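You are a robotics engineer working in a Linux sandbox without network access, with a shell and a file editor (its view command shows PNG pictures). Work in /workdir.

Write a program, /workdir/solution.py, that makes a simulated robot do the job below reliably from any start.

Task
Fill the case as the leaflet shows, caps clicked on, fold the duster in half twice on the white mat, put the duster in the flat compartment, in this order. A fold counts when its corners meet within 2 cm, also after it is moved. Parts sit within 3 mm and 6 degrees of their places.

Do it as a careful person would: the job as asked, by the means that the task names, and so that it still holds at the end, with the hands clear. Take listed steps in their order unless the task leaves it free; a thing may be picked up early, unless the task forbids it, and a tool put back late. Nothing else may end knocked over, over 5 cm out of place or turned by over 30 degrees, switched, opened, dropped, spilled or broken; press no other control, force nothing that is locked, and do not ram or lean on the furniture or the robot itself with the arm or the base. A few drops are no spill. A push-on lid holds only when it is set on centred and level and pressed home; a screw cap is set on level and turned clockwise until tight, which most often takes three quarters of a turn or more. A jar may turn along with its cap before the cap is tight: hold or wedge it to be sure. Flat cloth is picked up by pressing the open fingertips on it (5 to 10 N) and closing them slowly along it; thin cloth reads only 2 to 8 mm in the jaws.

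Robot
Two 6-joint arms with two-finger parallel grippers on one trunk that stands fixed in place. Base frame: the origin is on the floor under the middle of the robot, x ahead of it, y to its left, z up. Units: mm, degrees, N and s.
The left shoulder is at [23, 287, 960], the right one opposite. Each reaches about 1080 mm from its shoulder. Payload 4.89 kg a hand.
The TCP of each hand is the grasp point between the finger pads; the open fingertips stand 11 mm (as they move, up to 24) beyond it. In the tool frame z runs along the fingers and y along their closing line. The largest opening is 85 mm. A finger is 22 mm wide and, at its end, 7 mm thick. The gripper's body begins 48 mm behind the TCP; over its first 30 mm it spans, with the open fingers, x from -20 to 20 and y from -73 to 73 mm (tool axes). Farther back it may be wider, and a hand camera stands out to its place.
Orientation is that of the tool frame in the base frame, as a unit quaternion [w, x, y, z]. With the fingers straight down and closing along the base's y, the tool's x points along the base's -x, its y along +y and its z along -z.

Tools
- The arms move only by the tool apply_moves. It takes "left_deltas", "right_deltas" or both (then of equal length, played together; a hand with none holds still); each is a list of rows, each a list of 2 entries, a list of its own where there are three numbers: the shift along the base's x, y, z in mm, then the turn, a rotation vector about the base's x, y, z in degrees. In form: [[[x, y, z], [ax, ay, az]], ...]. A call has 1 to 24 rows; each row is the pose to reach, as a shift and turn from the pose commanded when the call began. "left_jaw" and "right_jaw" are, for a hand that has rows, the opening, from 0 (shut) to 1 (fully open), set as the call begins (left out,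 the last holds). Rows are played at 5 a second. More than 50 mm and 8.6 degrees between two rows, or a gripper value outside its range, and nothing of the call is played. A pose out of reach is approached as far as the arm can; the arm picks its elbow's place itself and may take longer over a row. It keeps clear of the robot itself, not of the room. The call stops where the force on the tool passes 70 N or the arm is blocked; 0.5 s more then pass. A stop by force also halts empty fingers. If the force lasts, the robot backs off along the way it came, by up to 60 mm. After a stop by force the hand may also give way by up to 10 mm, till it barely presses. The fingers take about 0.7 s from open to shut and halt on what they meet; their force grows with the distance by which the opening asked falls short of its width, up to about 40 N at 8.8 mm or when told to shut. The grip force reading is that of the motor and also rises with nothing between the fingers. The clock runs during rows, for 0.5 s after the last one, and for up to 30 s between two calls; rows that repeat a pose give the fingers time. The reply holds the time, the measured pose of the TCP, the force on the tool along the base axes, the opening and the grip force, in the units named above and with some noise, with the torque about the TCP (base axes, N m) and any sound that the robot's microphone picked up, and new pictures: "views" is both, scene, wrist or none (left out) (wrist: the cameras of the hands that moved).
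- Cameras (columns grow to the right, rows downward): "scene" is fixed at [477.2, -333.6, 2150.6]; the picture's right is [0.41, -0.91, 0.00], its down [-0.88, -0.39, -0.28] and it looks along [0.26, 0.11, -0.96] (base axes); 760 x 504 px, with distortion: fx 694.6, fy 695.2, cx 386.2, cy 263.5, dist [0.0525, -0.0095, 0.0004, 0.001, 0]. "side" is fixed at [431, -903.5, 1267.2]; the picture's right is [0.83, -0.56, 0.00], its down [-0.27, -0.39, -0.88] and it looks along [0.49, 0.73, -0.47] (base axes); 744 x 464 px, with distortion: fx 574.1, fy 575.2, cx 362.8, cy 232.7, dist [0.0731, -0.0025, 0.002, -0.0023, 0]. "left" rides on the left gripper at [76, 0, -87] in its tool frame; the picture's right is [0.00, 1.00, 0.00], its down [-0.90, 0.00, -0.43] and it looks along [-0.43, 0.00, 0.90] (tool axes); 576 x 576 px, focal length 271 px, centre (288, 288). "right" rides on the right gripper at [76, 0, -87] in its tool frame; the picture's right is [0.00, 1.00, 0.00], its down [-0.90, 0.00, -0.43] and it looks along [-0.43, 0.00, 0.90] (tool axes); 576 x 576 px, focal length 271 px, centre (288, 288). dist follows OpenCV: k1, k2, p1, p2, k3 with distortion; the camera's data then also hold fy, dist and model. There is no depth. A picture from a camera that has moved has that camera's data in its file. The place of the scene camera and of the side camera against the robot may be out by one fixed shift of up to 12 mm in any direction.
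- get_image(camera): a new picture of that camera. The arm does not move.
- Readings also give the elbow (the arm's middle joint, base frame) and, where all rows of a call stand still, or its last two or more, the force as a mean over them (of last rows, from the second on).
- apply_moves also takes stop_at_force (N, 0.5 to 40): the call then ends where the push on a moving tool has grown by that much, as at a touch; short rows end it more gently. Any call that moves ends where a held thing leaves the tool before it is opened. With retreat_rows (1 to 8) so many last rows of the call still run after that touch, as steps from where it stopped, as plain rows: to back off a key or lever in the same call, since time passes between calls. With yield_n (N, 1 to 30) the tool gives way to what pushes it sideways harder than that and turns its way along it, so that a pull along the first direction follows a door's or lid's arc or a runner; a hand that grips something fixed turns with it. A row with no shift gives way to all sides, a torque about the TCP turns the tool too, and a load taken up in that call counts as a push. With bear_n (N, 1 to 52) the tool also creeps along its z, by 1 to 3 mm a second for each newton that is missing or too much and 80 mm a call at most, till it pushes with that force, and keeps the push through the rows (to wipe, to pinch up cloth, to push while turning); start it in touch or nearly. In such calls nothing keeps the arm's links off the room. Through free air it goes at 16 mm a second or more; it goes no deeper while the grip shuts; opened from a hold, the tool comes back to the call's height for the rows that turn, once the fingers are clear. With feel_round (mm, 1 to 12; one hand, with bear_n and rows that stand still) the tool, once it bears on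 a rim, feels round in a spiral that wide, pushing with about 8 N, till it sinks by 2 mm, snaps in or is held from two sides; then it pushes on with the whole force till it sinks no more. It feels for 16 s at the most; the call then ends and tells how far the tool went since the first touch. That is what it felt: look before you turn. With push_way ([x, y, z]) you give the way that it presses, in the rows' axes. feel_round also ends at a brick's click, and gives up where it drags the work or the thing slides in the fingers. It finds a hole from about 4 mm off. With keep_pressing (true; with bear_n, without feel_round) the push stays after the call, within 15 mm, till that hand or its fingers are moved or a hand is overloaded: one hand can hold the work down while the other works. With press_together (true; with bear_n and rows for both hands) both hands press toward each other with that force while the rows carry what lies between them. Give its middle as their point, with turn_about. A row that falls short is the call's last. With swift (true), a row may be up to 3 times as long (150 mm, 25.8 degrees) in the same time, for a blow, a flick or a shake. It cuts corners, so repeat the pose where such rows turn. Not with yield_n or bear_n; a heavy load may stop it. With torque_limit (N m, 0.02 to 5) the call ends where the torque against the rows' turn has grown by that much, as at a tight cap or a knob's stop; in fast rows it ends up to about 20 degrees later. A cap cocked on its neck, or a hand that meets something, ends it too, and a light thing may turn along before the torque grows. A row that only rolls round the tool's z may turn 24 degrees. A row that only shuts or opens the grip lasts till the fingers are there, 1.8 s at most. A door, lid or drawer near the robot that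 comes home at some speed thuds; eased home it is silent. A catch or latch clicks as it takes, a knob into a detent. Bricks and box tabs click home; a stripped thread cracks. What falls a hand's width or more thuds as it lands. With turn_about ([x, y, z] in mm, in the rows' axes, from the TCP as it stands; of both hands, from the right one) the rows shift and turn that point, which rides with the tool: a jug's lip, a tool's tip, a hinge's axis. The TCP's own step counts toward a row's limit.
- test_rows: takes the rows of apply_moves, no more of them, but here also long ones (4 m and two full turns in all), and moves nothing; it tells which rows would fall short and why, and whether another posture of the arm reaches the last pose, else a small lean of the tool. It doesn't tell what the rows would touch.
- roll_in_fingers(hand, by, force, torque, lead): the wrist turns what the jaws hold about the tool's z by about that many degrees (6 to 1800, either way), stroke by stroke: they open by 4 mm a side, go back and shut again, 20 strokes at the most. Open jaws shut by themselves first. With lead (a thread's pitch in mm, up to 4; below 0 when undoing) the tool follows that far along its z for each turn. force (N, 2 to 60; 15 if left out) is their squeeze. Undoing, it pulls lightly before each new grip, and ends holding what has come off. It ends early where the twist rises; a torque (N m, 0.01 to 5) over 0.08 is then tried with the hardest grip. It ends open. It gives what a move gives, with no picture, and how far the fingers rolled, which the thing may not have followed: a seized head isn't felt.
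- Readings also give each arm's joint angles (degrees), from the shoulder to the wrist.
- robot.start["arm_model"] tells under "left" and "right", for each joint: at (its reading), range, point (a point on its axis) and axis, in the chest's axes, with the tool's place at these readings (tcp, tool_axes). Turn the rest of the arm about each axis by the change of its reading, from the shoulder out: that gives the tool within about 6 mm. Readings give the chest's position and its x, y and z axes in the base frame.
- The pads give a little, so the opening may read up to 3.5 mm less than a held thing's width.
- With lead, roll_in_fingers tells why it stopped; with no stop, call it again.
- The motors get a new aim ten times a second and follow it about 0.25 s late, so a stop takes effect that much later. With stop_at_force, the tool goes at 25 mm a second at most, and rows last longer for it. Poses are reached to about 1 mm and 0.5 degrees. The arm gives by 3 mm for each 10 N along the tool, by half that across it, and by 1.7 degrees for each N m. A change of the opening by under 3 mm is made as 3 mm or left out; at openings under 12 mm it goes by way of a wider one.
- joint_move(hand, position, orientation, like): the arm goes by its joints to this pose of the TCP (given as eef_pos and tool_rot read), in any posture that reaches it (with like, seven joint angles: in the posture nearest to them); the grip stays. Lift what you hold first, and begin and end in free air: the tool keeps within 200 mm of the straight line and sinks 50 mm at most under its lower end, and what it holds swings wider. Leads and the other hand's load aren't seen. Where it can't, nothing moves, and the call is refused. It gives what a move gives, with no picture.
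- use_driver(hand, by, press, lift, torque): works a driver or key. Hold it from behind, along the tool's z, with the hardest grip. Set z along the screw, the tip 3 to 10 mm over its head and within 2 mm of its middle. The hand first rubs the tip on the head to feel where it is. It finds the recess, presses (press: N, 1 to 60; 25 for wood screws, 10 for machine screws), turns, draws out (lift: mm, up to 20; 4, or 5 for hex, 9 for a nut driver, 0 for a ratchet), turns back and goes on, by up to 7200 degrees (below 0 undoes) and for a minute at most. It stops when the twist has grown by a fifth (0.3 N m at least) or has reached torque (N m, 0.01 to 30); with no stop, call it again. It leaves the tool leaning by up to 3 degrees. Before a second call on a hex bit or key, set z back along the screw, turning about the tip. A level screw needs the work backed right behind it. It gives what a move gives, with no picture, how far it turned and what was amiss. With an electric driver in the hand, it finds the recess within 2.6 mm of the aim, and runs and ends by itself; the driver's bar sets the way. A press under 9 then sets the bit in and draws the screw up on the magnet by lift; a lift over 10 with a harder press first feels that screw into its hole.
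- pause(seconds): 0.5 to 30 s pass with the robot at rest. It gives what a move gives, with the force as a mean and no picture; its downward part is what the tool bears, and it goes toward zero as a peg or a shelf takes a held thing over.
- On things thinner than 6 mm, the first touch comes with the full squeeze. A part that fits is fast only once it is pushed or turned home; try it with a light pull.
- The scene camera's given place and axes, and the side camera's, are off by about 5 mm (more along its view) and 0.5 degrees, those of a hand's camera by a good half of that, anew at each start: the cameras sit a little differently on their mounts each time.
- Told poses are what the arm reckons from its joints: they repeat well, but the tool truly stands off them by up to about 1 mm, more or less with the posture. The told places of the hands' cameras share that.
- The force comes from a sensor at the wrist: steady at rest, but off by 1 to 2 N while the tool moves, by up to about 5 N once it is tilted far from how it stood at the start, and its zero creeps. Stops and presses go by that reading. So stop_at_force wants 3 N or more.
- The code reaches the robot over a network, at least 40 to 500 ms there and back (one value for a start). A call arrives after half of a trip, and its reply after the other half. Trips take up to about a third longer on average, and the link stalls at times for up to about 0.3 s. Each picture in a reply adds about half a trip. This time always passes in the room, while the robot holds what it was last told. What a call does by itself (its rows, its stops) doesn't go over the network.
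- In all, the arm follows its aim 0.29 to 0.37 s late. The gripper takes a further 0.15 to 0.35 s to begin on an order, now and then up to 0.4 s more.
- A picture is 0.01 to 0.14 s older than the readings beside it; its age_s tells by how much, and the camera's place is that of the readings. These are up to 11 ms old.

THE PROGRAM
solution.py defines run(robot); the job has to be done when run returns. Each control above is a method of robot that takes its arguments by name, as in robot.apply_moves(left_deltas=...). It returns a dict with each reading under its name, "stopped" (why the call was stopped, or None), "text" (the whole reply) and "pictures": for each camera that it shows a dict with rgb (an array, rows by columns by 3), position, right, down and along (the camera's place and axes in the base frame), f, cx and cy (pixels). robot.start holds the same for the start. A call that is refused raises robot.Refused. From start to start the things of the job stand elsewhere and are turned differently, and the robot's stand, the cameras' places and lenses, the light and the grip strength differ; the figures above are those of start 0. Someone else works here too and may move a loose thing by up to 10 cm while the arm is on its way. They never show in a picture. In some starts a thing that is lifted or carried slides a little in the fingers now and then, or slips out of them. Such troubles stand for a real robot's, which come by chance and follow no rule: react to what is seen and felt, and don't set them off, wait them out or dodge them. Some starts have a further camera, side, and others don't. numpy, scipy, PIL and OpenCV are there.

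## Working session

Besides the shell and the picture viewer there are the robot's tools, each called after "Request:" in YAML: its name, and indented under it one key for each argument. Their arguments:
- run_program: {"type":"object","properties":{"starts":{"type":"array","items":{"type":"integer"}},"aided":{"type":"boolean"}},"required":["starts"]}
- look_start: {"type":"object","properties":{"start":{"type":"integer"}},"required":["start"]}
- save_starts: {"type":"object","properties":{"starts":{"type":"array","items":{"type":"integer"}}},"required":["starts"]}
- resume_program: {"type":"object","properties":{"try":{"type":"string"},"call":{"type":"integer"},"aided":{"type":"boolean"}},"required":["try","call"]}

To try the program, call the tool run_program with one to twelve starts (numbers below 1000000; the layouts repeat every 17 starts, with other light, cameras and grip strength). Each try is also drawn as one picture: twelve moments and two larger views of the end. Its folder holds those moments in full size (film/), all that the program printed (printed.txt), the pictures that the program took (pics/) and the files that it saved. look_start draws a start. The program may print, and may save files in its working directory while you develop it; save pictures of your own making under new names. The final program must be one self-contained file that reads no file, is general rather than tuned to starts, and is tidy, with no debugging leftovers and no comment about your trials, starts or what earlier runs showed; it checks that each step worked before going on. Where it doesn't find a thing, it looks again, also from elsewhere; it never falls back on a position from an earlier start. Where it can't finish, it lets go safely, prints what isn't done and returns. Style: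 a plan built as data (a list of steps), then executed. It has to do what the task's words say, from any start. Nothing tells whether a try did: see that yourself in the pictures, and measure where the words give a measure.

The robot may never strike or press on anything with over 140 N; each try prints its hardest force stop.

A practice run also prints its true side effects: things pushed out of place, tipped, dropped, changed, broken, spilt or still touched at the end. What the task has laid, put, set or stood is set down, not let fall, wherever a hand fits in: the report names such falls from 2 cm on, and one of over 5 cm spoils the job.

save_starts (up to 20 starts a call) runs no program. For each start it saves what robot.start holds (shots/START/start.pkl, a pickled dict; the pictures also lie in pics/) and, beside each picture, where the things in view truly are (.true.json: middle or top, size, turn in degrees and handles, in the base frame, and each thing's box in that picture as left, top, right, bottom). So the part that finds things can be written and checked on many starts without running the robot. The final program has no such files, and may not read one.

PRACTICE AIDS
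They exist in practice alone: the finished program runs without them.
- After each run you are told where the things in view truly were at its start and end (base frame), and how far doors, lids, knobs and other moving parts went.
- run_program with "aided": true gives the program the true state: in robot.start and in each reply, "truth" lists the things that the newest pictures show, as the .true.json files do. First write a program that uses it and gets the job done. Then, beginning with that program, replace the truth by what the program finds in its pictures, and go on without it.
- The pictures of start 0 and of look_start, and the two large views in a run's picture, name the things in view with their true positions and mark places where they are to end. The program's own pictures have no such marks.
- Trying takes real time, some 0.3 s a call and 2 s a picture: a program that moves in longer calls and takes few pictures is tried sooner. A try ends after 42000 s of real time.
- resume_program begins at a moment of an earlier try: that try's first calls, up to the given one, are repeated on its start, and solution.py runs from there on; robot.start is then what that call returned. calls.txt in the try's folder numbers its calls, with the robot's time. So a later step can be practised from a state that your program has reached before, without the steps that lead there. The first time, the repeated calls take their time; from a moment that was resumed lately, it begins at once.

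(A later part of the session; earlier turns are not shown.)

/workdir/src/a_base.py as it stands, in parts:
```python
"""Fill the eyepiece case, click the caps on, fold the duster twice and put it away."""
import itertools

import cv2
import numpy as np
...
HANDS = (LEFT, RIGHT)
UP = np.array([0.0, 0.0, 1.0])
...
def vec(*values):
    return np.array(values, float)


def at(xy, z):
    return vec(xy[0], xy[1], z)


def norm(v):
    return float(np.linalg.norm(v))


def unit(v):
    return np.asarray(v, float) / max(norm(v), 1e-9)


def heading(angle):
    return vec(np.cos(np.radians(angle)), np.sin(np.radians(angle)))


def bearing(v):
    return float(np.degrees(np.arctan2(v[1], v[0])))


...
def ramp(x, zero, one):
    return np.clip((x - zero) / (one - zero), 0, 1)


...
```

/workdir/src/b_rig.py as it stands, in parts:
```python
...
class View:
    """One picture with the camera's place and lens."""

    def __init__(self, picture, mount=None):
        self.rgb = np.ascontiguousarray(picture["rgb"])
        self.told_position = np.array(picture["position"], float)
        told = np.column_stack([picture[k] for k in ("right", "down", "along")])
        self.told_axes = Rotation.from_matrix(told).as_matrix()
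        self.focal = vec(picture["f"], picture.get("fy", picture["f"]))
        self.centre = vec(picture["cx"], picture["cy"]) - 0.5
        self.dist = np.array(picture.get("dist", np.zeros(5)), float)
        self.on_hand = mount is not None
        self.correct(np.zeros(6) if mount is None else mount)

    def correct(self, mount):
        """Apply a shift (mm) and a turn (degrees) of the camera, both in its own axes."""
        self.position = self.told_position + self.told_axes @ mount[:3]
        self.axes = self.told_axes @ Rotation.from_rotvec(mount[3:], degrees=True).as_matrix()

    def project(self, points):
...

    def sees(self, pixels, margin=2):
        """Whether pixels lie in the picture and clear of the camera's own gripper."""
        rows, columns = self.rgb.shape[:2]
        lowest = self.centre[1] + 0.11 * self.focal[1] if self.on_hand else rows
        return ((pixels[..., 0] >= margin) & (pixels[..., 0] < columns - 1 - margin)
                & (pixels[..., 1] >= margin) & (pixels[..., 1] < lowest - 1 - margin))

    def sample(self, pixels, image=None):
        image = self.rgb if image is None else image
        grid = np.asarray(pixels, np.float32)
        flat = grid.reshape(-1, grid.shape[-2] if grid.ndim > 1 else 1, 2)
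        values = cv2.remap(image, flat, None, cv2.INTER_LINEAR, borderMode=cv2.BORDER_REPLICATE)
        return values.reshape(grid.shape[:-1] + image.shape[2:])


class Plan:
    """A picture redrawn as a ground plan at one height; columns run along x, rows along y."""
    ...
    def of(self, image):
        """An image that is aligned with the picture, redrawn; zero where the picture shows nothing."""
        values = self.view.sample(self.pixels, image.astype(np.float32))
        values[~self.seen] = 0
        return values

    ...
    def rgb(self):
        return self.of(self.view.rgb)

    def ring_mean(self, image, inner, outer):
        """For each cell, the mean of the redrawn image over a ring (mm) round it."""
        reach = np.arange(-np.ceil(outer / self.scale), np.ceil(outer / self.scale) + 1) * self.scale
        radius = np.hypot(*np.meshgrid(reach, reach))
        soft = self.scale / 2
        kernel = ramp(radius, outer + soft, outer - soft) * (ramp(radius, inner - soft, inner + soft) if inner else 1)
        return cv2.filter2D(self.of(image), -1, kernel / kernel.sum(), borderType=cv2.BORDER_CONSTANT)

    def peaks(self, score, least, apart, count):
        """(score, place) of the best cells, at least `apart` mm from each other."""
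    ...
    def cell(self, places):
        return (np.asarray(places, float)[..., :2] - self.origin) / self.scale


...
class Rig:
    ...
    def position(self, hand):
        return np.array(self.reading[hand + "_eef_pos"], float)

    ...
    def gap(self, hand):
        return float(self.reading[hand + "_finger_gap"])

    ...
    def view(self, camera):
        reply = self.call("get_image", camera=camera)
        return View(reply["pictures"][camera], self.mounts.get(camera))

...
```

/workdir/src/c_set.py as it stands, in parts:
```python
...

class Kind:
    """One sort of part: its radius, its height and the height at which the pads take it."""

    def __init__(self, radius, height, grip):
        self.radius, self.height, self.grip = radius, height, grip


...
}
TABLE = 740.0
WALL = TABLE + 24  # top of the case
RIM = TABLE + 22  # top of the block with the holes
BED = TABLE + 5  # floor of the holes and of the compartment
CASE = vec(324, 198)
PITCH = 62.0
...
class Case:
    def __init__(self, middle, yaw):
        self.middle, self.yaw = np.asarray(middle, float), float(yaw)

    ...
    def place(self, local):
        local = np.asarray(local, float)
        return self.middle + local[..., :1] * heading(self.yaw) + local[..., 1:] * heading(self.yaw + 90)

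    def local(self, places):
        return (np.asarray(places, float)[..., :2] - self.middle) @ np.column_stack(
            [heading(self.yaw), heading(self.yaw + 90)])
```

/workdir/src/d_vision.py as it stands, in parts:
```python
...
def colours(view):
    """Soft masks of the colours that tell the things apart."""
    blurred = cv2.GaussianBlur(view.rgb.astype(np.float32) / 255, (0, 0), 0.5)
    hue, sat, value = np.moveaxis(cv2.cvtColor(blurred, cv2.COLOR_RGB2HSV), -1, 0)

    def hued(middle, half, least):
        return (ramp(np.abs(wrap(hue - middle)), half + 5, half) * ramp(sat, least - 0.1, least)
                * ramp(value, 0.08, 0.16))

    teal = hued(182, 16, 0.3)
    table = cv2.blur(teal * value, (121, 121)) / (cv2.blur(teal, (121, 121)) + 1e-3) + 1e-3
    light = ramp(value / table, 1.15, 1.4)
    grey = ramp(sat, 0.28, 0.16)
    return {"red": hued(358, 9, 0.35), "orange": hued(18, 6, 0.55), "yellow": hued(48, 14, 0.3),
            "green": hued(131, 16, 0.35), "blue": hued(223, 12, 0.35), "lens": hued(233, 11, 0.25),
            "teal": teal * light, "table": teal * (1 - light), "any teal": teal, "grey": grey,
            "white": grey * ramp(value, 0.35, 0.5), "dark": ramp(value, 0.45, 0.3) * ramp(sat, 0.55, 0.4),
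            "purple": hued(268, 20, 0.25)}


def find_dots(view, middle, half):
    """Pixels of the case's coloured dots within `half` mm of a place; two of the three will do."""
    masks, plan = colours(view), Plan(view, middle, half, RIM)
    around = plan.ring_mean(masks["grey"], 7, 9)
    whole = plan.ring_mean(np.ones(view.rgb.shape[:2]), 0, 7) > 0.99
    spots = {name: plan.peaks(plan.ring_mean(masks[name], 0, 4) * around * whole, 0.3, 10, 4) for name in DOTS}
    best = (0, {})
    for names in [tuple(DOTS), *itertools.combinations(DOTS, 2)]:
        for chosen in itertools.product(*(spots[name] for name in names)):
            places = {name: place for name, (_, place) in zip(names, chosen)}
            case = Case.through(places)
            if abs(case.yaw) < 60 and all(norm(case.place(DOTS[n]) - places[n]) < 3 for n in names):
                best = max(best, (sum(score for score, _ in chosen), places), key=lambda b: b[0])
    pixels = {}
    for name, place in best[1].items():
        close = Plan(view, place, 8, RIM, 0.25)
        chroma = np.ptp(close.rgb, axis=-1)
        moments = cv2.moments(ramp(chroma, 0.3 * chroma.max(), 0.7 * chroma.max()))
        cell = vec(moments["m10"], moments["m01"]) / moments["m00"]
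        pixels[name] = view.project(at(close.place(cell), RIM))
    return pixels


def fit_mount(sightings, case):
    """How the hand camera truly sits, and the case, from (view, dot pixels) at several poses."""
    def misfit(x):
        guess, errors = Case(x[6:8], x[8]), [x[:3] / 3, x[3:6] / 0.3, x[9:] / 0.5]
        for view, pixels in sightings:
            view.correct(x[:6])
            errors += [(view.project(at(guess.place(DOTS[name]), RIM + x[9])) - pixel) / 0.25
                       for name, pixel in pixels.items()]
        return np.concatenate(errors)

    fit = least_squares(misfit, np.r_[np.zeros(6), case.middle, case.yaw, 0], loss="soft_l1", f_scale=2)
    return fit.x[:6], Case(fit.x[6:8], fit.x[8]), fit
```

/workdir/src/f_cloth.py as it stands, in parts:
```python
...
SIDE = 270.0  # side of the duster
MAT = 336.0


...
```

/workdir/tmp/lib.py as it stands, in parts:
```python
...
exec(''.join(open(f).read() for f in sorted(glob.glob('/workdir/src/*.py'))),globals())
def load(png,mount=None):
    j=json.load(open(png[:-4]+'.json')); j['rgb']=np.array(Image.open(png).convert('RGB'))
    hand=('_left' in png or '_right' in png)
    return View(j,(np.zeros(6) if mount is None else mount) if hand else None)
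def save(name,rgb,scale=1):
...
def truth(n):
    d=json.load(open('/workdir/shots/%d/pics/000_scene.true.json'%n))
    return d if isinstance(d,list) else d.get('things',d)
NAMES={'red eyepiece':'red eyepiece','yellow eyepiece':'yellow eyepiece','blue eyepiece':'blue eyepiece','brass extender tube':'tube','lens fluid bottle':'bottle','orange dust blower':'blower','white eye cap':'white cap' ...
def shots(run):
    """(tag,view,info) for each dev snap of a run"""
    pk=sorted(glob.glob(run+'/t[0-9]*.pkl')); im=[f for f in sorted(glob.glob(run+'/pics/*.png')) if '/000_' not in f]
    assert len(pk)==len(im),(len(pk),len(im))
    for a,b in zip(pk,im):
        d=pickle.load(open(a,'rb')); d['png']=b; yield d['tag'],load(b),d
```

View /workdir/tmp/a.png

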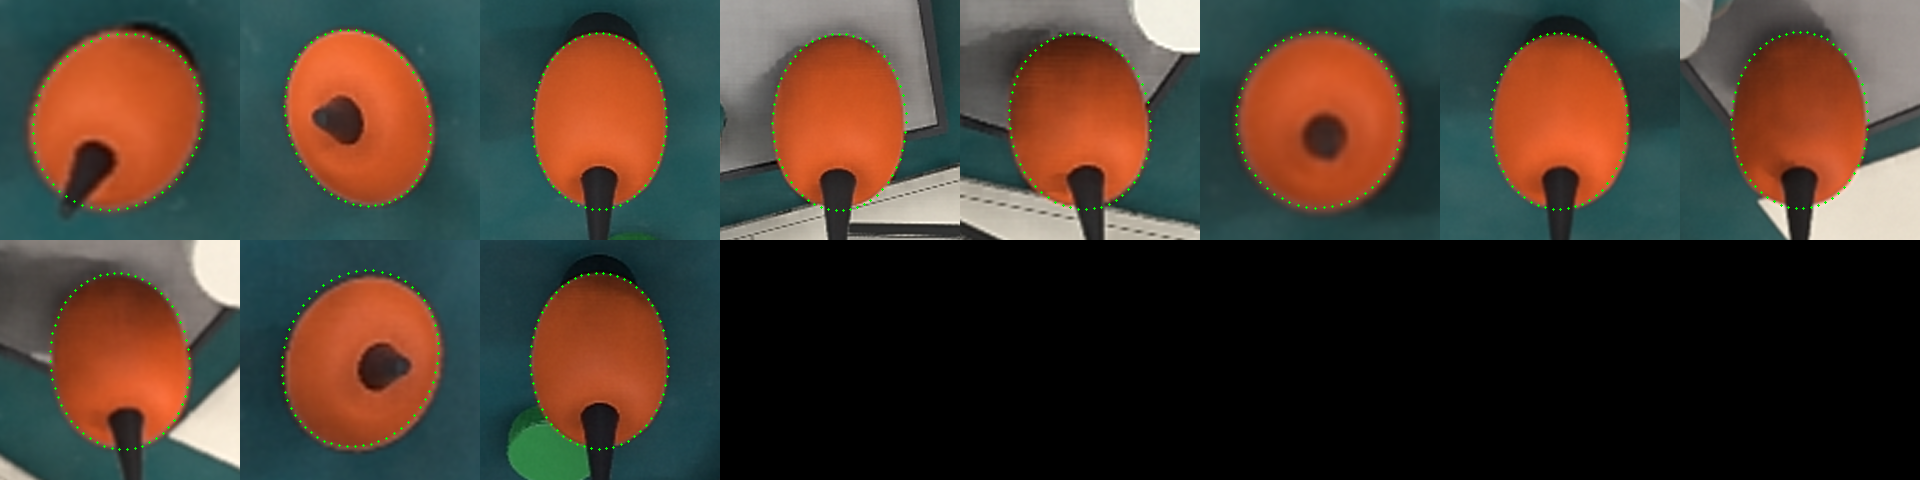

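```bash
cd /workdir && python3 - <<'EOF'
s=open('/workdir/src/c_set.py').read()
a=s.index('class Kind:'); b=s.index('TABLE = 740.0')
s=s[:a]+'''@dataclass
class Kind:
    """One sort of part. All are round and stand upright; heights count from the foot."""
    radius: float
    height: float
    grip: float  # height of the finger pads' hold; 0 is as low as the table allows
    marks: list  # rings of colour that give it away: (colours, height, inner radius, outer radius)
    edges: list  # circles that show sharply: (height, radius, degrees to each side of the camera)
    count: int = 1


def eyepiece(colour):
    return Kind(18.5, 62, 46, [(colour, 62, 11.5, 14.5), ("lens", 61, 0, 8), (f"{colour}+lens+dark", 44, 13, 17)],
                [(62, 14.9, 180), (62, 11.1, 180)])


def cap(colour, radius, count=1):
    marks = [(colour, 14, 0, radius / 2), (colour, 14, radius - 4, radius - 1.5), ("table", 7, radius + 6, radius + 10)]
    return Kind(radius, 14, 0, marks, [(14, radius - 0.1, 180)], count)


KINDS = {
    "red eyepiece": eyepiece("red"), "yellow eyepiece": eyepiece("yellow"), "blue eyepiece": eyepiece("blue"),
    "tube": Kind(19.5, 78, 56, [("yellow+white", 78, 16.5, 19), ("yellow", 78, 16.5, 19), ("any teal", 76, 0, 11)],
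                 [(78, 19.1, 180), (78, 15.9, 180)]),
    "bottle": Kind(13, 80, 48, [("white", 80, 0, 6.5), ("teal+white", 25, 0, 11), ("any teal", 52, 10, 12.5),
                                ("table+teal", 10, 17, 21)],
                   [(80, 8, 180), (65, 8.2, 70), (44, 12.7, 70)]),
    "blower": Kind(22.5, 102, 42, [("orange", 43, 12, 20)], [(71.5, 5.5, 80)]),
    "white cap": cap("white", 19, 3), "green cap": cap("green", 22.5), "teal cap": cap("teal", 11),
}
BULB = (43.0, vec(22.8, 22.8, 35.6))  # the blower's bulb: height of its middle, and its half axes
'''+s[b:]
open('/workdir/src/c_set.py','w').write(s)
s=open('/workdir/src/a_base.py').read()
s=s.replace('import itertools\n','import itertools\nfrom dataclasses import dataclass\n')
open('/workdir/src/a_base.py','w').write(s)
EOF
cat >> src/d_vision.py <<'EOF'


def part_scores(view, middle, half, scale=2.0):
    """For each kind, a ground plan of how much each place looks like it, and where that can be told."""
    masks, scores = colours(view), {}
    everywhere = np.ones(view.rgb.shape[:2])
    for name, kind in KINDS.items():
        means, seen = [], True
        for names, height, inner, outer in kind.marks:
            plan = Plan(view, middle, half, TABLE + height, scale)
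            mask = np.minimum(sum(masks[colour] for colour in names.split("+")), 1)
            means.append(np.maximum(plan.ring_mean(mask, inner, outer), 0))
            seen = seen & (plan.ring_mean(everywhere, 0, outer) > 0.98)
        scores[name] = (np.prod(means, axis=0) ** (1 / len(means)), seen)
    return plan, scores


def edge_lines(name, foot, eye):
    """The lines along which a part shows sharp edges to a camera at `eye`."""
    lines = []
    for height, radius, half in KINDS[name].edges:
        angles = bearing(eye - foot) + np.linspace(-half, half, int(half / 3))
        lines.append(foot + np.column_stack([radius * heading(angles).T, np.full(len(angles), height)]))
    if name == "blower":
        middle, axes = foot + UP * BULB[0], BULB[1]
        sight = (eye - middle) / axes
        across = unit(np.cross(sight, vec(0.3, 1, 0)))
        circle = heading(np.linspace(0, 360, 90)).T @ np.array([across, np.cross(unit(sight), across)])
        lines.append(middle + axes * (sight / norm(sight) ** 2 + circle * np.sqrt(1 - norm(sight) ** -2)))
    return lines


def fit_part(view, name, foot):
    """The place of a part to a fraction of a millimetre, from its edges and a rough place."""
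    image = cv2.GaussianBlur(view.rgb.astype(np.float32), (0, 0), 0.7)
    for step, count in ((0.8, 6), (0.2, 5)):
        lines = edge_lines(name, foot, view.position)
        tangents = np.vstack([np.gradient(view.project(line), axis=0) for line in lines])
        normals = 0.7 * tangents[:, ::-1] * (1, -1) / np.linalg.norm(tangents, axis=1, keepdims=True)
        shifts = step * np.array([(i, j, 0) for i in range(-count, count + 1) for j in range(-count, count + 1)])
        pixels = view.project(np.vstack(lines) + shifts[:, None])
        contrast = np.linalg.norm(view.sample(pixels + normals, image) - view.sample(pixels - normals, image), axis=2)
        foot = foot + shifts[np.sqrt(contrast).mean(1).argmax()]
    return foot[:2]
EOF
cat > tmp/t11.py <<'EOF'
exec(open('/workdir/tmp/lib.py').read())
import time
np.set_printoptions(suppress=True,precision=2,linewidth=200)
M=pickle.load(open('tmp/mounts.pkl','rb'))
TRUE={};FALSE={};ERR={}
def test(v,T,label,fine=None):
    c=[t for t in T if t['name']=='eyepiece case']
    if not c: return
    case=Case(c[0]['centre'][:2],c[0]['yaw']+90)
    plan,sc=part_scores(v,case.place((20,-220)),vec(350,350))
    H,W=plan.seen.shape; loc=case.local(plan.place(np.stack(np.meshgrid(np.arange(W),np.arange(H)),-1)))
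    free=(np.abs(loc)>CASE/2+5).any(-1)
    allp=[np.array(t['centre'][:2]) for t in T if t['name'] in NAMES]
    for name,(s,seen) in sc.items():
        pk=plan.peaks(s*seen*free,0.05,30,6); tr=[np.array(t['centre'][:2]) for t in T if NAMES.get(t['name'])==name and t['foot_top_z'][0]<742 and t['tilt']<5]
        for p in tr:
            cx,cy=plan.cell(p).round().astype(int)
            if 4<cx<W-4 and 4<cy<H-4 and seen[cy-4:cy+5,cx-4:cx+5].all():
                m=[(a,q) for a,q in pk if norm(q-p)<10]; TRUE.setdefault(name,[]).append((round(m[0][0],2) if m else 0,label))
                if m and fine==name and norm(p-v.position[:2])<150: ERR.setdefault(name,[]).append(np.r_[m[0][1]-p,fit_part(v,name,at(m[0][1],TABLE))-p])
        for a,q in pk:
            if all(norm(q-p)>=10 for p in tr): FALSE.setdefault(name,[]).append((round(a,2),label,case.local(q).round().astype(int).tolist(),'on part' if any(norm(q-p)<30 for p in allp) else ''))
t0=time.time()
for run in M:
    for tag,v,d in shots(run):
        if tag.startswith(('survey','above','near','cal0')): v.correct(M[run]); test(v,d['truth'],run[-3:]+' '+d['png'][-13:-10],tag.split(' ',1)[-1])
for n in range(17):
    test(load('shots/%d/pics/000_right.png'%n),truth(n),'shot%d'%n)
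print(time.time()-t0)
for n in KINDS:
    a=sorted(TRUE[n]); print(n,len(a),'median',a[len(a)//2][0],'low',a[:4]); print('    false',sorted(FALSE.get(n,[]),reverse=True)[:4])
for n,e in ERR.items(): print(n,np.array(e)[:9,2:].round(1).tolist(),'coarse max',np.abs(np.array(e)[:,:2]).max().round(1))
EOF
python3 tmp/t11.py
```

```text
26.34819483757019
red eyepiece 18 median 0.93 low [(0.85, 'shot13'), (0.87, 'shot14'), (0.88, 'shot6'), (0.89, 'rt1 004')]
    false [(0.22, 'rt0 019', [59, -152], 'on part'), (0.12, 'rt1 009', [-3, -147], 'on part'), (0.1, 'shot5', [5, -158], ''), (0.07, 't14 072', [-65, -317], '')]
yellow eyepiece 18 median 0.98 low [(0.94, 'shot4'), (0.95, 'rt1 055'), (0.95, 'shot13'), (0.96, 'shot6')]
    false [(0.35, 't14 054', [112, -263], ''), (0.21, 't14 009', [135, -238], ''), (0.18, 'shot7', [-20, -136], ''), (0.15, 'rt0 056', [56, -142], 'on part')]
blue eyepiece 13 median 0.99 low [(0.69, 'rt0 004'), (0.98, 'rt0 074'), (0.98, 't14 019'), (0.99, 'rt1 073')]
    false [(0.52, 't14 106', [-55, -348], 'on part'), (0.52, 't14 089', [151, -271], 'on part'), (0.52, 't14 072', [-54, -340], 'on part'), (0.52, 't14 054', [161, -271], 'on part')]
tube 11 median 0.94 low [(0.8, 'shot16'), (0.88, 'shot15'), (0.88, 't14 007'), (0.91, 'rt0 007')]
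    false [(0.6, 'rt1 055', [126, -106], ''), (0.5, 'rt0 056', [77, -150], ''), (0.46, 'shot3', [-207, -524], ''), (0.46, 'shot12', [-242, -165], '')]
bottle 14 median 0.89 low [(0, 'shot1'), (0.85, 'rt1 019'), (0.85, 'shot5'), (0.87, 'shot4')]
    false [(0.88, 'shot1', [-123, -237], 'on part'), (0.82, 'rt0 038', [-120, -209], ''), (0.77, 't14 009', [220, -143], 'on part'), (0.77, 'rt0 056', [92, -176], '')]
blower 9 median 1.0 low [(0.99, 'rt0 004'), (0.99, 'shot11'), (1.0, 'rt0 007'), (1.0, 'rt0 056')]
    false [(0.98, 'rt0 038', [-19, -331], 'on part'), (0.97, 't14 183', [192, 45], 'on part'), (0.97, 'shot14', [33, -203], 'on part'), (0.78, 'rt1 055', [153, -241], 'on part')]
white cap 62 median 1.0 low [(0.75, 't14 054'), (0.91, 'rt0 038'), (0.94, 'rt0 038'), (0.94, 'rt0 056')]
    false [(0.81, 't14 183', [288, -166], ''), (0.81, 't14 007', [290, -168], ''), (0.81, 'rt0 007', [237, -145], ''), (0.8, 'rt1 009', [212, -61], '')]
green cap 24 median 1.0 low [(0.71, 't14 054'), (0.86, 'rt0 056'), (0.96, 'shot3'), (0.97, 'rt0 125')]
    false [(0.68, 't14 146', [109, -199], 'on part'), (0.67, 'shot6', [66, -398], 'on part'), (0.63, 'rt1 147', [9, -260], 'on part'), (0.62, 'rt1 009', [41, -237], 'on part')]
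teal cap 24 median 0.99 low [(0.93, 'rt0 056'), (0.98, 'rt1 090'), (0.98, 'shot10'), (0.98, 'shot15')]
    false [(0.9, 't14 019', [57, -274], ''), (0.86, 't14 007', [238, -52], 'on part'), (0.86, 'rt0 019', [216, -209], ''), (0.85, 't14 009', [242, -70], 'on part')]
tube [[-1.1, 0.5]] coarse max 3.1
bottle [[-1.7, 0.7], [-0.9, 0.5]] coarse max 2.3
blower [[-1.9, 0.9], [0.9, 0.6], [-1.3, 0.3]] coarse max 3.5
blue eyepiece [[-1.3, 0.7], [1.3, -0.4], [-1.5, 0.1]] coarse max 1.7
yellow eyepiece [[-1.1, -0.1], [0.5, 0.2], [-0.1, 0.9]] coarse max 1.1
red eyepiece [[-0.9, 0.3], [1.3, 0.4], [-0.5, 0.5]] coarse max 1.7
teal cap [[-2.1, 0.9], [-2.1, 0.5], [0.5, -0.6], [-0.7, 0.3]] coarse max 3.1
green cap [[-1.5, 0.9], [0.7, 0.0], [-0.9, 0.3]] coarse max 2.5
white cap [[-1.7, 0.7], [-1.7, 0.3], [-1.5, 0.3], [0.5, -0.2], [0.9, -0.2], [0.9, 0.8], [0.9, 1.0], [0.5, -0.2], [-0.9, 0.9]] coarse max 3.1
```

```bash
cd /workdir && grep -h "since the first" runs/008_start1/log.txt | head -1 | cut -c90-400; python3 - <<'EOF'
s=open('/workdir/src/b_rig.py').read()
s=s.replace('''    def __init__(self, picture, mount=None):
        self.rgb = np.ascontiguousarray(picture["rgb"])''','''    def __init__(self, picture, mount=None, jaws_open=False):
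        self.rgb = np.ascontiguousarray(picture["rgb"])
        self.free = np.ones(self.rgb.shape[:2], np.uint8)  # where the picture shows the room
        if mount is not None:
            self.free[318:] = 0
            self.free[318:440, 212:364] = jaws_open''')
s=s.replace('''        self.on_hand = mount is not None
''','')
a=s.index('    def sees(self'); b=s.index('    def sample(self')
s=s[:a]+'''    def sees(self, pixels):
        """Whether pixels lie in the picture and are not known to be hidden."""
        inside = ((pixels >= 2) & (pixels < vec(*self.free.shape[::-1]) - 3)).all(-1)
        return inside & (self.sample(pixels, self.free) > 0)

    def hide(self, points):
        """Take what lies behind a solid, given by points round it, for unseen."""
        cv2.fillConvexPoly(self.free, cv2.convexHull(self.project(points).round().astype(np.int32)), 0)

'''+s[b:]
s=s.replace('''        return View(reply["pictures"][camera], self.mounts.get(camera))''','''        return View(reply["pictures"][camera], self.mounts.get(camera), camera in HANDS and self.gap(camera) > 80)''')
open('/workdir/src/b_rig.py','w').write(s)

s=open('/workdir/src/d_vision.py').read()
a=s.index('def part_scores'); b=s.index('def edge_lines')
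s=s[:a]+'''def likeness(view, masks, name, foot, half):
    """A ground plan, how much each of its cells looks like the part's foot, and where that can be told."""
    score, seen = 1.0, True
    for names, height, inner, outer in KINDS[name].marks:
        plan = Plan(view, foot, half, foot[2] + height, 2.0)
        mask = np.minimum(sum(masks[colour] for colour in names.split("+")), 1)
        shown = plan.ring_mean(np.ones_like(mask), inner, outer)
        score = score * np.maximum(plan.ring_mean(mask, inner, outer), 0) / np.maximum(shown, 0.1)
        seen = seen & (shown > (0.6 if "table" in names else 0.9))
    return plan, score * seen, seen


def envelope(name, foot):
    """Points round a standing part."""
    kind = KINDS[name]
    ring = (kind.radius + 2) * heading(np.arange(0, 360, 30)).T
    return np.array([foot + at(point, z) for point in ring for z in (0, min(kind.height, 82))])


'''+s[b:]
s=s.replace('''def find_dots(view''','''def oblong_mean(plan, mask, inner, outer):
    """For each cell, the mean of a mask between two rectangles (half sizes in mm) round it."""
    sizes = [2 * np.round(np.broadcast_to(half, 2) / plan.scale).astype(int) + 1 for half in (inner, outer)]
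    small, large = (cv2.boxFilter(plan.of(mask), -1, size.tolist(), normalize=False,
                                  borderType=cv2.BORDER_CONSTANT) for size in sizes)
    return (large - small) / (sizes[1].prod() - sizes[0].prod())


def find_mat(view, middle, half, scale):
    """The middle of the white mat, or None."""
    masks, plan = colours(view), Plan(view, middle, half, TABLE + 2, scale)
    pale = np.minimum(masks["white"] + masks["purple"], 1)
    score = oblong_mean(plan, pale, 0, MAT / 2 - 2) * oblong_mean(plan, masks["any teal"], MAT / 2, MAT / 2 + 20)
    found = plan.peaks(score * ramp(oblong_mean(plan, masks["purple"], 0, MAT / 2), 0.01, 0.04), 0.25, MAT, 1)
    return found[0][1] if found else None


def guess_case(view, middle, half):
    """Places where the case may lie, the likeliest first."""
    masks, plan = colours(view), Plan(view, middle, half, RIM, 6)
    plain = np.maximum(masks["grey"], masks["dark"])
    score = oblong_mean(plan, plain, 0, CASE / 2 - 10) * oblong_mean(plan, masks["any teal"], CASE / 2, CASE / 2 + 30)
    return [place for _, place in plan.peaks(score, 0.15, 200, 3)]


def find_dots(view''')
s=s.replace("return fit.x[:6], Case(fit.x[6:8], fit.x[8]), fit","return fit.x[:6], Case(fit.x[6:8], fit.x[8])")
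open('/workdir/src/d_vision.py','w').write(s)
s=open('/workdir/src/c_set.py').read()
s=s.replace("CASE = vec(324, 198)","MAT = 336.0\nCASE = vec(324, 198)")
s=s.replace('''    "red eyepiece": eyepiece("red"), "yellow eyepiece": eyepiece("yellow"), "blue eyepiece": eyepiece("blue"),
''','''    "blower": Kind(22.5, 102, 42, [("orange", 43, 12, 20), ("orange+dark", 60, 0, 12)], [(71.5, 5.5, 80)]),
    "red eyepiece": eyepiece("red"), "yellow eyepiece": eyepiece("yellow"), "blue eyepiece": eyepiece("blue"),
''').replace('''    "blower": Kind(22.5, 102, 42, [("orange", 43, 12, 20)], [(71.5, 5.5, 80)]),
''','')
open('/workdir/src/c_set.py','w').write(s)
s=open('/workdir/src/f_cloth.py').read()
s=s.replace("MAT = 336.0\n","")
open('/workdir/src/f_cloth.py','w').write(s)

s=open('/workdir/tmp/lib.py').read()
s=s.replace("def load(png,mount=None):","def load(png,mount=None,op=True):").replace("if hand else None)","if hand else None,op)").replace("load(b),d","load(b,None,d['gap']>80),d")
open('/workdir/tmp/lib.py','w').write(s)
EOF
cat > tmp/t11.py <<'EOF'
exec(open('/workdir/tmp/lib.py').read())
import time
np.set_printoptions(suppress=True,precision=2,linewidth=200)
M=pickle.load(open('tmp/mounts.pkl','rb'))
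TRUE={};FALSE={};ERR={}
def test(v,T,label,fine=None):
    c=[t for t in T if t['name']=='eyepiece case']
    if not c: return
    case=Case(c[0]['centre'][:2],c[0]['yaw']+90); masks=colours(v)
    allp=[np.array(t['centre'][:2]) for t in T if t['name'] in NAMES]
    for t in T:
        if NAMES.get(t['name']) and t['foot_top_z'][0]>742: v.hide(envelope(NAMES[t['name']],at(t['centre'],t['foot_top_z'][0])))
    for name in KINDS:
        plan,s,seen=likeness(v,masks,name,at(case.place((20,-220)),TABLE),350)
        H,W=plan.seen.shape; loc=case.local(plan.place(np.stack(np.meshgrid(np.arange(W),np.arange(H)),-1)))
        free=(np.abs(loc)>CASE/2+5).any(-1)
        pk=plan.peaks(s*free,0.05,30,6); tr=[np.array(t['centre'][:2]) for t in T if NAMES.get(t['name'])==name and t['foot_top_z'][0]<742 and t['tilt']<5]
        for p in tr:
            cx,cy=plan.cell(p).round().astype(int)
            if 4<cx<W-4 and 4<cy<H-4 and seen[cy-3:cy+4,cx-3:cx+4].all():
                m=[(a,q) for a,q in pk if norm(q-p)<10]; TRUE.setdefault(name,[]).append((round(m[0][0],2) if m else 0,label))
                if m and fine==name and norm(p-v.position[:2])<150: ERR.setdefault(name,[]).append(np.r_[m[0][1]-p,fit_part(v,name,at(m[0][1],TABLE))-p])
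        for a,q in pk:
            if all(norm(q-p)>=10 for p in tr): FALSE.setdefault(name,[]).append((round(a,2),label,case.local(q).round().astype(int).tolist(),'on part' if any(norm(q-p)<30 for p in allp) else ''))
        for a,q in pk[:KINDS[name].count]:
            if a>0.55: v.hide(envelope(name,at(q,TABLE)))
t0=time.time()
for run in M:
    for tag,v,d in shots(run):
        if tag.startswith(('survey','above','cal0')): v.correct(M[run]); test(v,d['truth'],run[-3:]+' '+d['png'][-13:-10],tag.split(' ',1)[-1])
        if tag=='scene':
            T={t['name']:t for t in d['truth']}; print('parked',find_mat(v,(750,-100),vec(600,800),6)-T['white mat']['top'][:2],[g-T['eyepiece case']['centre'][:2] for g in guess_case(v,(750,-100),vec(600,800))])
for n in range(17):
    test(load('shots/%d/pics/000_right.png'%n),truth(n),'shot%d'%n)
    v=load('shots/%d/pics/000_scene.png'%n); T={t['name']:t for t in truth(n)}; m=find_mat(v,(750,-100),vec(600,800),6)
    print(n,None if m is None else m-T['white mat']['top'][:2],[g-T['eyepiece case']['centre'][:2] for g in guess_case(v,(750,-100),vec(600,800))])
print(time.time()-t0)
for n in KINDS:
    a=sorted(TRUE[n]); print(n,len(a),'median',a[len(a)//2][0],'low',a[:4]); print('    false',sorted(FALSE.get(n,[]),reverse=True)[:4])
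for n,e in ERR.items(): print(n,np.array(e)[:9,2:].round(1).tolist(),'coarse max',np.abs(np.array(e)[:,:2]).max().round(1))
EOF
python3 tmp/t11.py
```

```text
 right tool went since the first touch: [-3.4, 0.0, -17.1] | stopped in row 1 (right hand): it sank and bears again, or is held from two sides; the commanded pose is now the measured one
parked [  6. -24.] [array([  6., -17.]), array([-42., 367.]), array([156., 373.])]
parked [-12.  12.] [array([-7., 10.]), array([245., 562.]), array([ -1., 250.])]
parked [14.  0.] [array([16., -2.]), array([ 28., 376.]), array([400., 124.])]
0 [  6. -24.] [array([  6., -17.]), array([-42., 223.]), array([126., 373.])]
1 [-12.  12.] [array([-7., 10.]), array([245., 562.]), array([ -1., 250.])]
2 [-2. -4.] [array([-2., -2.]), array([-32., 226.]), array([358.,  88.])]
3 [-8. 10.] [array([11.,  9.]), array([167., 459.]), array([ 365., -111.])]
4 [  0. -12.] [array([  7., -12.]), array([ 13., 210.]), array([139., 402.])]
5 [  6. -12.] [array([  2., -14.]), array([-10., 352.]), array([362., 190.])]
6 [6. 6.] [array([2., 7.]), array([-34., 241.]), array([350., 169.])]
7 [12.  0.] [array([ 5., -4.]), array([-13., 368.]), array([371., 158.])]
8 [ 8. 12.] [array([ 8., 14.]), array([  86., -340.]), array([ 20., 248.])]
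9 [-2. 16.] [array([-4., 23.]), array([-40., 401.]), array([356., 143.])]
10 [10.  0.] [array([13.,  6.]), array([-35., 384.]), array([-395.,  168.])]
11 [-4. 12.] [array([-2.,  3.]), array([ 16., 381.]), array([382.,  21.])]
12 [-2. -8.] [array([  0., -12.]), array([-24., 222.]), array([-30., 420.])]
13 [6. 0.] [array([ 4., -1.]), array([ -2., 233.]), array([370.,  83.])]
14 [14.  0.] [array([16., -2.]), array([ 34., 376.]), array([400., 124.])]
15 [  2. -14.] [array([  5., -14.]), array([ 17., 220.]), array([   5., -386.])]
16 [ 6. -2.] [array([12.,  3.]), array([ 18., 237.]), array([  12., -345.])]
28.071714162826538
blower 23 median 1.0 low [(0, 'shot10'), (0, 'shot16'), (0, 'shot6'), (0.95, 't14 007')]
    false [(1.0, 'shot6', [128, -162], 'on part'), (1.0, 'shot10', [-12, -208], 'on part'), (0.99, 'shot16', [22, -244], 'on part'), (0.88, 't14 019', [33, -207], 'on part')]
red eyepiece 26 median 0.74 low [(0.36, 'shot11'), (0.38, 'rt0 038'), (0.4, 'shot10'), (0.57, 'shot8')]
    false []
yellow eyepiece 25 median 0.91 low [(0.77, 'rt1 004'), (0.78, 'shot1'), (0.82, 'shot11'), (0.82, 'shot4')]
    false [(0.07, 'shot13', [156, -181], '')]
blue eyepiece 15 median 0.97 low [(0.32, 'rt0 004'), (0.93, 't14 019'), (0.95, 'rt0 074'), (0.95, 'shot13')]
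    false [(0.23, 'shot13', [163, -186], ''), (0.23, 'shot10', [-98, -398], 'on part'), (0.18, 'shot8', [106, -313], ''), (0.07, 'rt1 037', [-73, -363], 'on part')]
tube 18 median 0.82 low [(0.51, 'shot16'), (0.6, 'shot6'), (0.63, 't14 004'), (0.69, 'shot15')]
    false [(0.6, 'shot4', [201, -301], 'on part'), (0.1, 'shot3', [-207, -524], ''), (0.08, 'shot8', [-149, -458], ''), (0.08, 'shot10', [44, -230], '')]
bottle 15 median 0.6 low [(0, 'shot1'), (0.52, 'shot13'), (0.52, 'shot5'), (0.53, 'rt1 019')]
    false [(0.59, 'shot1', [-123, -237], 'on part'), (0.53, 'rt1 004', [47, -361], 'on part'), (0.53, 'rt0 056', [100, -175], 'on part'), (0.45, 'rt0 038', [-122, -209], '')]
white cap 87 median 0.99 low [(0.35, 'rt0 038'), (0.7, 'shot2'), (0.72, 't14 054'), (0.75, 'rt0 038')]
    false [(0.72, 'rt0 038', [46, -235], 'on part'), (0.62, 'rt0 205', [231, -145], ''), (0.59, 't14 089', [292, -172], ''), (0.59, 'rt1 090', [109, -375], 'on part')]
green cap 31 median 0.99 low [(0.54, 'shot11'), (0.65, 'rt0 056'), (0.82, 'shot15'), (0.84, 'shot8')]
    false [(0.82, 'shot6', [80, -398], 'on part'), (0.5, 'rt1 009', [37, -245], 'on part'), (0.25, 'shot14', [126, -210], 'on part'), (0.23, 'rt1 019', [3, -257], 'on part')]
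teal cap 31 median 0.96 low [(0.41, 'rt0 038'), (0.81, 'rt0 056'), (0.82, 'rt0 091'), (0.92, 'shot8')]
    false [(0.57, 'shot0', [-133, -220], 'on part'), (0.52, 'shot15', [194, -156], 'on part'), (0.47, 'shot13', [148, -245], 'on part'), (0.46, 'shot8', [116, -200], 'on part')]
tube [[-1.1, 0.5], [-0.7, 0.1]] coarse max 3.1
blower [[-2.3, 0.9], [0.5, 0.6], [-1.7, 0.3]] coarse max 8.1
blue eyepiece [[-1.3, 0.7], [1.3, -0.4], [-1.5, 0.1]] coarse max 1.7
yellow eyepiece [[-1.1, -0.1], [0.5, 0.2], [-0.1, 0.9]] coarse max 1.1
red eyepiece [[-0.9, 0.3], [1.3, 0.4], [-0.5, 0.5]] coarse max 1.7
teal cap [[-2.1, 0.9], [0.5, -0.6], [-0.7, 0.3]] coarse max 3.1
green cap [[-1.5, 0.9], [0.7, 0.0], [-0.9, 0.3]] coarse max 2.5
white cap [[-1.7, 0.7], [-1.7, 0.3], [-1.5, 0.3], [0.5, -0.2], [0.9, -0.2], [0.9, 0.8], [0.5, -0.2], [-0.9, 0.9], [-0.3, 0.1]] coarse max 3.1
bottle [[0.5, -0.4], [-0.9, 0.5]] coarse max 2.3
```

```bash
cd /workdir && python3 - <<'EOF'
s=open('/workdir/src/c_set.py').read()
a=s.index('    marks: list'); b=s.index('BULB =')
s=s[:a]+'''    marks: list  # rings that give it away: (colours, height, inner and outer radius, share that will do)
    edges: list  # circles that show sharply: (height, radius, degrees to each side of the camera)
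    count: int = 1


def eyepiece(colour):
    marks = [(colour, 62, 11.5, 14.5, 1), ("lens", 61, 0, 8, 0.9), (f"{colour} lens dark", 44, 13, 17, 0.8)]
    return Kind(18.5, 62, 46, marks, [(62, 14.9, 180), (62, 11.1, 180)])


def cap(colour, radius, count=1):
    marks = [(colour, 14, 0, radius / 2, 1), (colour, 14, radius - 4, radius - 1.5, 1),
             ("table", 7, radius + 6, radius + 10, 0.9), (f"not {colour}", 7, radius + 4, radius + 8, 1)]
    return Kind(radius, 14, 0, marks, [(14, radius - 0.1, 180)], count)


KINDS = {
    "blower": Kind(22.5, 102, 42, [("orange", 43, 12, 20, 1), ("not orange", 43, 24, 40, 1)], [(71.5, 5.5, 80)]),
    "red eyepiece": eyepiece("red"),
    "yellow eyepiece": eyepiece("yellow"),
    "blue eyepiece": eyepiece("blue"),
    "tube": Kind(19.5, 78, 56, [("yellow white", 78, 16.5, 19, 1), ("yellow", 78, 16.5, 19, 0.6),
                                ("table teal white", 76, 0, 11, 0.9)], [(78, 19.1, 180), (78, 15.9, 180)]),
    "bottle": Kind(13, 80, 48, [("white", 80, 0, 6.5, 1), ("not white", 80, 10, 15, 0.6), ("teal white", 25, 0, 11, 0.9),
                                ("teal white", 55, 0, 11, 0.9), ("table teal", 52, 10, 12.5, 0.5),
                                ("not white", 15, 16, 22, 0.75)], [(80, 8, 180), (65, 8.2, 70), (44, 12.7, 70)]),
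    "green cap": cap("green", 22.5),
    "white cap": cap("white", 19, 3),
    "teal cap": cap("teal", 11),
}
'''+s[b:]
open('/workdir/src/c_set.py','w').write(s)
s=open('/workdir/src/d_vision.py').read()
a=s.index('    for names, height, inner, outer in KINDS'); b=s.index('    return plan, score * seen, seen')
s=s[:a]+'''    for names, height, inner, outer, enough in KINDS[name].marks:
        plan = Plan(view, foot, half, foot[2] + height, 2.0)
        shown = plan.ring_mean(view.free, inner, outer)
        share = plan.ring_mean(mask_of(masks, names), inner, outer) / np.maximum(shown, 0.1)
        score = score * ramp(share, 0, enough)
        seen = seen & (shown > (0.5 if outer > KINDS[name].radius else 0.9))
'''+s[b:]
s=s.replace('"red": hued(358, 9, 0.35)','"red": hued(351, 16, 0.3)').replace(' "any teal": teal,','')
s=s.replace('''def oblong_mean(''','''def mask_of(masks, names):
    """The mask of any of the named colours, or after "not" of none of them."""
    mask = np.minimum(sum(masks[name] for name in names.split() if name != "not"), 1)
    return 1 - mask if names.startswith("not") else mask


def oblong_mean(''')
s=s.replace('masks["any teal"]','mask_of(masks, "table teal")')
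s=s.replace('''    pale = np.minimum(masks["white"] + masks["purple"], 1)
    score = oblong_mean(plan, pale, 0, MAT / 2 - 2) * oblong_mean(plan, mask_of(masks, "table teal"), MAT / 2, MAT / 2 + 20)
    found = plan.peaks(score * ramp(oblong_mean(plan, masks["purple"], 0, MAT / 2), 0.01, 0.04), 0.25, MAT, 1)
''','''    score = (oblong_mean(plan, mask_of(masks, "white purple"), 0, MAT / 2 - 2)
             * oblong_mean(plan, mask_of(masks, "table teal"), MAT / 2, MAT / 2 + 20)
             * ramp(oblong_mean(plan, masks["purple"], 0, MAT / 2), 0.01, 0.04))
    found = plan.peaks(score, 0.25, MAT, 1)
''')
s=s.replace('''    plain = np.maximum(masks["grey"], masks["dark"])
    score = oblong_mean(plan, plain, 0, CASE / 2 - 10) * oblong_mean(plan, mask_of(masks, "table teal"), CASE / 2, CASE / 2 + 30)
''','''    score = (oblong_mean(plan, mask_of(masks, "grey dark"), 0, CASE / 2 - 10)
             * oblong_mean(plan, mask_of(masks, "table teal"), CASE / 2, CASE / 2 + 30))
''')
s=s.replace("np.ones(view.rgb.shape[:2]), 0, 7","view.free, 0, 7").replace("((0.8, 6), (0.2, 5))","((0.8, 8), (0.2, 5))")
open('/workdir/src/d_vision.py','w').write(s)
EOF
python3 tmp/t11.py | tail -28
```

```text
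36.22552990913391
blower 23 median 0.77 low [(0, 'shot10'), (0, 'shot12'), (0, 'shot13'), (0, 'shot15')]
    false [(0.82, 't14 183', [192, 45], 'on part'), (0.77, 'shot6', [126, -162], 'on part'), (0.77, 'rt0 038', [-19, -331], 'on part'), (0.76, 'shot2', [30, -211], 'on part')]
red eyepiece 27 median 0.95 low [(0.47, 'rt0 038'), (0.65, 'shot2'), (0.7, 'shot11'), (0.72, 'shot10')]
    false []
yellow eyepiece 25 median 0.98 low [(0.91, 'shot1'), (0.92, 'rt1 004'), (0.96, 'shot11'), (0.96, 't14 054')]
    false [(0.09, 'shot13', [156, -181], ''), (0.06, 't14 054', [112, -263], ''), (0.05, 't14 019', [121, -273], '')]
blue eyepiece 16 median 0.99 low [(0.38, 'rt0 004'), (0.95, 'shot13'), (0.98, 'shot16'), (0.99, 'rt0 074')]
    false [(0.32, 'shot13', [163, -186], ''), (0.25, 'shot8', [106, -313], ''), (0.23, 'shot10', [-100, -398], 'on part'), (0.09, 'rt1 007', [-37, -358], 'on part')]
tube 17 median 0.92 low [(0.8, 't14 004'), (0.82, 'shot6'), (0.83, 'shot15'), (0.83, 't14 007')]
    false [(0.76, 'shot4', [201, -301], 'on part'), (0.5, 'shot0', [-272, -482], ''), (0.5, 'shot0', [-280, -404], ''), (0.49, 'shot0', [-277, -436], '')]
bottle 15 median 1.0 low [(0, 't14 009'), (0.5, 't14 036'), (0.75, 't14 007'), (0.79, 'shot5')]
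    false [(0.53, 't14 106', [-132, -340], 'on part'), (0.53, 'rt0 108', [-41, -176], 'on part'), (0.52, 'rt0 038', [-128, -209], 'on part'), (0.51, 'rt0 019', [71, -227], 'on part')]
green cap 29 median 0.98 low [(0.47, 'rt0 056'), (0.79, 'shot15'), (0.81, 'shot8'), (0.82, 't14 072')]
    false [(0.79, 'shot6', [80, -400], 'on part'), (0.47, 'rt1 009', [35, -243], 'on part'), (0.25, 'shot14', [126, -210], 'on part'), (0.22, 'rt1 019', [3, -257], 'on part')]
white cap 88 median 0.97 low [(0.27, 'rt0 038'), (0.56, 'shot2'), (0.56, 't14 054'), (0.58, 'shot0')]
    false [(0.58, 'rt0 038', [46, -235], 'on part'), (0.55, 'rt1 145', [98, -389], 'on part'), (0.55, 'rt1 090', [109, -375], 'on part'), (0.51, 't14 036', [227, -233], 'on part')]
teal cap 31 median 0.95 low [(0.37, 'rt0 038'), (0.69, 'rt0 056'), (0.72, 'rt0 091'), (0.84, 'shot8')]
    false [(0.44, 'shot3', [-63, -267], 'on part'), (0.44, 'shot15', [200, -154], ''), (0.42, 't14 009', [244, -70], 'on part'), (0.41, 't14 036', [238, -62], 'on part')]
tube [[-1.1, 0.5], [-0.7, 0.1]] coarse max 3.1
blower [[-1.9, 0.9], [0.7, 0.6], [-1.3, 0.3]] coarse max 8.1
blue eyepiece [[-1.3, 0.7], [1.3, -0.4], [-1.5, 0.1]] coarse max 2.5
yellow eyepiece [[-1.1, -0.1], [0.5, 0.2], [-0.1, 0.9]] coarse max 1.1
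red eyepiece [[-0.9, 0.3], [1.3, 0.4], [-0.5, 0.5]] coarse max 1.7
teal cap [[-2.1, 0.9], [0.5, -0.6], [-0.7, 0.3]] coarse max 1.1
green cap [[-1.5, 0.9], [0.7, 0.0], [-0.9, 0.3]] coarse max 1.1
white cap [[-1.7, 0.7], [-1.7, 0.3], [-1.5, 0.3], [0.5, -0.2], [0.9, -0.2], [0.9, 0.8], [0.5, -0.2], [-0.9, 0.9], [-0.3, 0.1]] coarse max 2.1
bottle [[0.5, -0.4], [-0.9, 0.5]] coarse max 7.5
```

```bash
cd /workdir && python3 - <<'EOF'
s=open('/workdir/src/c_set.py').read()
s=s.replace('''    "blower": Kind(22.5, 102, 42, [("orange", 43, 12, 20, 1), ("not orange", 43, 24, 40, 1)], [(71.5, 5.5, 80)]),''',
'''    "blower": Kind(22.5, 102, 42, [("orange", 18, 10, 16, 1), ("orange", 43, 15, 22, 1), ("orange", 66, 11, 17, 1)],
                   [(71.5, 5.5, 80)]),''')
a=s.index('    "bottle": Kind'); b=s.index('    "green cap"')
s=s[:a]+'''    "bottle": Kind(13, 80, 48, [("white", 80, 0, 7.5, 1), ("teal", 15, 0, 15, 0.4), ("teal", 52, 0, 13, 0.3),
                                ("teal white", 25, 0, 12, 0.95), ("not white", 10, 17, 23, 0.75)],
                   [(80, 8, 180), (65, 8.2, 70), (44, 12.7, 70)]),
'''+s[b:]
open('/workdir/src/c_set.py','w').write(s)
s=open('/workdir/src/d_vision.py').read()
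a=s.index('    table = cv2.blur'); b=s.index('    grey = ramp(sat')
s=s[:a]+'''    weight = cv2.blur(teal, (121, 121)) + 1e-3
    brighter, richer = (x / (cv2.blur(teal * x, (121, 121)) / weight + 1e-3) for x in (value, sat))
    light = np.maximum(ramp(brighter, 1.15, 1.4), ramp(richer, 1.1, 1.22) * ramp(brighter, 0.85, 1.0))
'''+s[b:]
open('/workdir/src/d_vision.py','w').write(s)
EOF
python3 tmp/t11.py | tail -27 | grep -A1 -E "^(blower|bottle|teal|white|green)"
```

```text
blower 21 median 0.89 low [(0.84, 'shot16'), (0.86, 't14 004'), (0.86, 't14 054'), (0.87, 'shot15')]
    false [(0.34, 'shot14', [29, -202], 'on part'), (0.12, 't14 019', [26, -214], 'on part'), (0.07, 'shot4', [83, -303], 'on part'), (0.05, 't14 183', [199, 40], 'on part')]
--
bottle 15 median 0.99 low [(0, 'shot10'), (0.63, 'rt0 004'), (0.78, 'rt1 004'), (0.86, 'shot1')]
    false [(1.0, 'shot0', [-169, -220], 'on part'), (0.99, 'shot16', [169, -285], 'on part'), (0.98, 'shot10', [16, -286], 'on part'), (0.65, 'rt1 004', [47, -363], 'on part')]
green cap 30 median 0.98 low [(0.48, 'rt0 056'), (0.77, 'shot8'), (0.78, 'shot15'), (0.8, 'shot5')]
    false [(0.77, 'shot6', [80, -400], 'on part'), (0.47, 'rt1 009', [35, -243], 'on part'), (0.24, 'shot14', [126, -210], 'on part'), (0.22, 'rt1 019', [3, -257], 'on part')]
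white cap 88 median 0.97 low [(0, 'rt0 038'), (0.56, 'shot2'), (0.56, 't14 054'), (0.58, 'shot0')]
    false [(0.56, 'rt0 038', [56, -236], 'on part'), (0.55, 'rt1 090', [109, -375], 'on part'), (0.54, 'rt1 145', [98, -389], 'on part'), (0.51, 't14 036', [227, -233], 'on part')]
teal cap 31 median 0.94 low [(0, 'rt0 056'), (0, 'rt0 091'), (0.43, 'rt0 038'), (0.58, 'rt0 004')]
    false [(0.8, 'shot7', [97, -152], 'on part'), (0.64, 'shot3', [-69, -280], 'on part'), (0.63, 'rt0 056', [109, -170], 'on part'), (0.62, 'rt1 165', [64, -382], '')]
--
blower [[-1.9, 0.9], [0.9, 0.6], [-1.3, 0.3]] coarse max 2.1
blue eyepiece [[-1.3, 0.7], [1.3, -0.4], [-1.5, 0.1]] coarse max 2.5
--
teal cap [[-2.1, 0.9], [0.5, -0.6], [-0.7, 0.3]] coarse max 1.1
green cap [[-1.5, 0.9], [0.7, 0.0], [-0.9, 0.3]] coarse max 1.1
white cap [[-1.7, 0.7], [-1.7, 0.3], [-1.5, 0.3], [0.5, -0.2], [0.9, -0.2], [0.9, 0.8], [0.5, -0.2], [-0.9, 0.9], [-0.3, 0.1]] coarse max 2.1
bottle [[0.5, -0.4], [-0.9, 0.5]] coarse max 1.2
```

```bash
cd /workdir && python3 - <<'EOF'
s=open('/workdir/src/c_set.py').read()
a=s.index('    "bottle": Kind'); b=s.index('    "green cap"')
s=s[:a]+'''    "bottle": Kind(13, 80, 48, [("white", 80, 0, 7.5, 1), ("not white", 80, 10, 15, 0.35), ("teal", 30, 0, 15, 0.3),
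                                ("teal white", 25, 0, 11, 0.9), ("teal white", 55, 0, 11, 0.9),
                                ("table teal", 52, 10, 12.5, 0.5), ("not white", 10, 17, 23, 0.75)],
                   [(80, 8, 180), (65, 8.2, 70), (44, 12.7, 70)]),
'''+s[b:]
open('/workdir/src/c_set.py','w').write(s)
s=open('/workdir/src/d_vision.py').read()
a=s.index('    weight = cv2.blur'); b=s.index('    grey = ramp(sat')
s=s[:a]+'''    table = cv2.blur(teal * value, (121, 121)) / (cv2.blur(teal, (121, 121)) + 1e-3) + 1e-3
    light = ramp(value / table, 1.12, 1.35)
'''+s[b:]
open('/workdir/src/d_vision.py','w').write(s)
EOF
python3 tmp/t11.py | tail -27 | grep -A1 -E "^(bottle|teal|white|green).*median"
```

```text
bottle 15 median 0.99 low [(0.73, 'rt0 004'), (0.75, 't14 036'), (0.77, 't14 009'), (0.8, 'shot5')]
    false [(0.56, 'rt0 038', [-128, -207], 'on part'), (0.29, 'shot8', [71, -213], 'on part'), (0.24, 'shot16', [-192, -112], ''), (0.22, 'rt0 038', [92, -178], '')]
green cap 30 median 0.98 low [(0.49, 'rt0 056'), (0.79, 'shot15'), (0.81, 'shot8'), (0.82, 't14 072')]
    false [(0.79, 'shot6', [80, -400], 'on part'), (0.47, 'rt1 009', [35, -243], 'on part'), (0.25, 'shot14', [126, -210], 'on part'), (0.21, 'rt1 019', [3, -257], 'on part')]
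white cap 88 median 0.97 low [(0.27, 'rt0 038'), (0.56, 'shot2'), (0.56, 't14 054'), (0.58, 'shot0')]
    false [(0.58, 'rt0 038', [46, -235], 'on part'), (0.55, 'rt1 145', [98, -389], 'on part'), (0.55, 'rt1 090', [109, -375], 'on part'), (0.51, 't14 036', [227, -233], 'on part')]
teal cap 31 median 0.96 low [(0.38, 'rt0 038'), (0.69, 'rt0 056'), (0.71, 'rt0 091'), (0.84, 'shot8')]
    false [(0.55, 'shot3', [-63, -267], 'on part'), (0.33, 'shot8', [116, -198], 'on part'), (0.31, 'shot8', [85, -207], 'on part'), (0.24, 'shot7', [98, -148], 'on part')]
```

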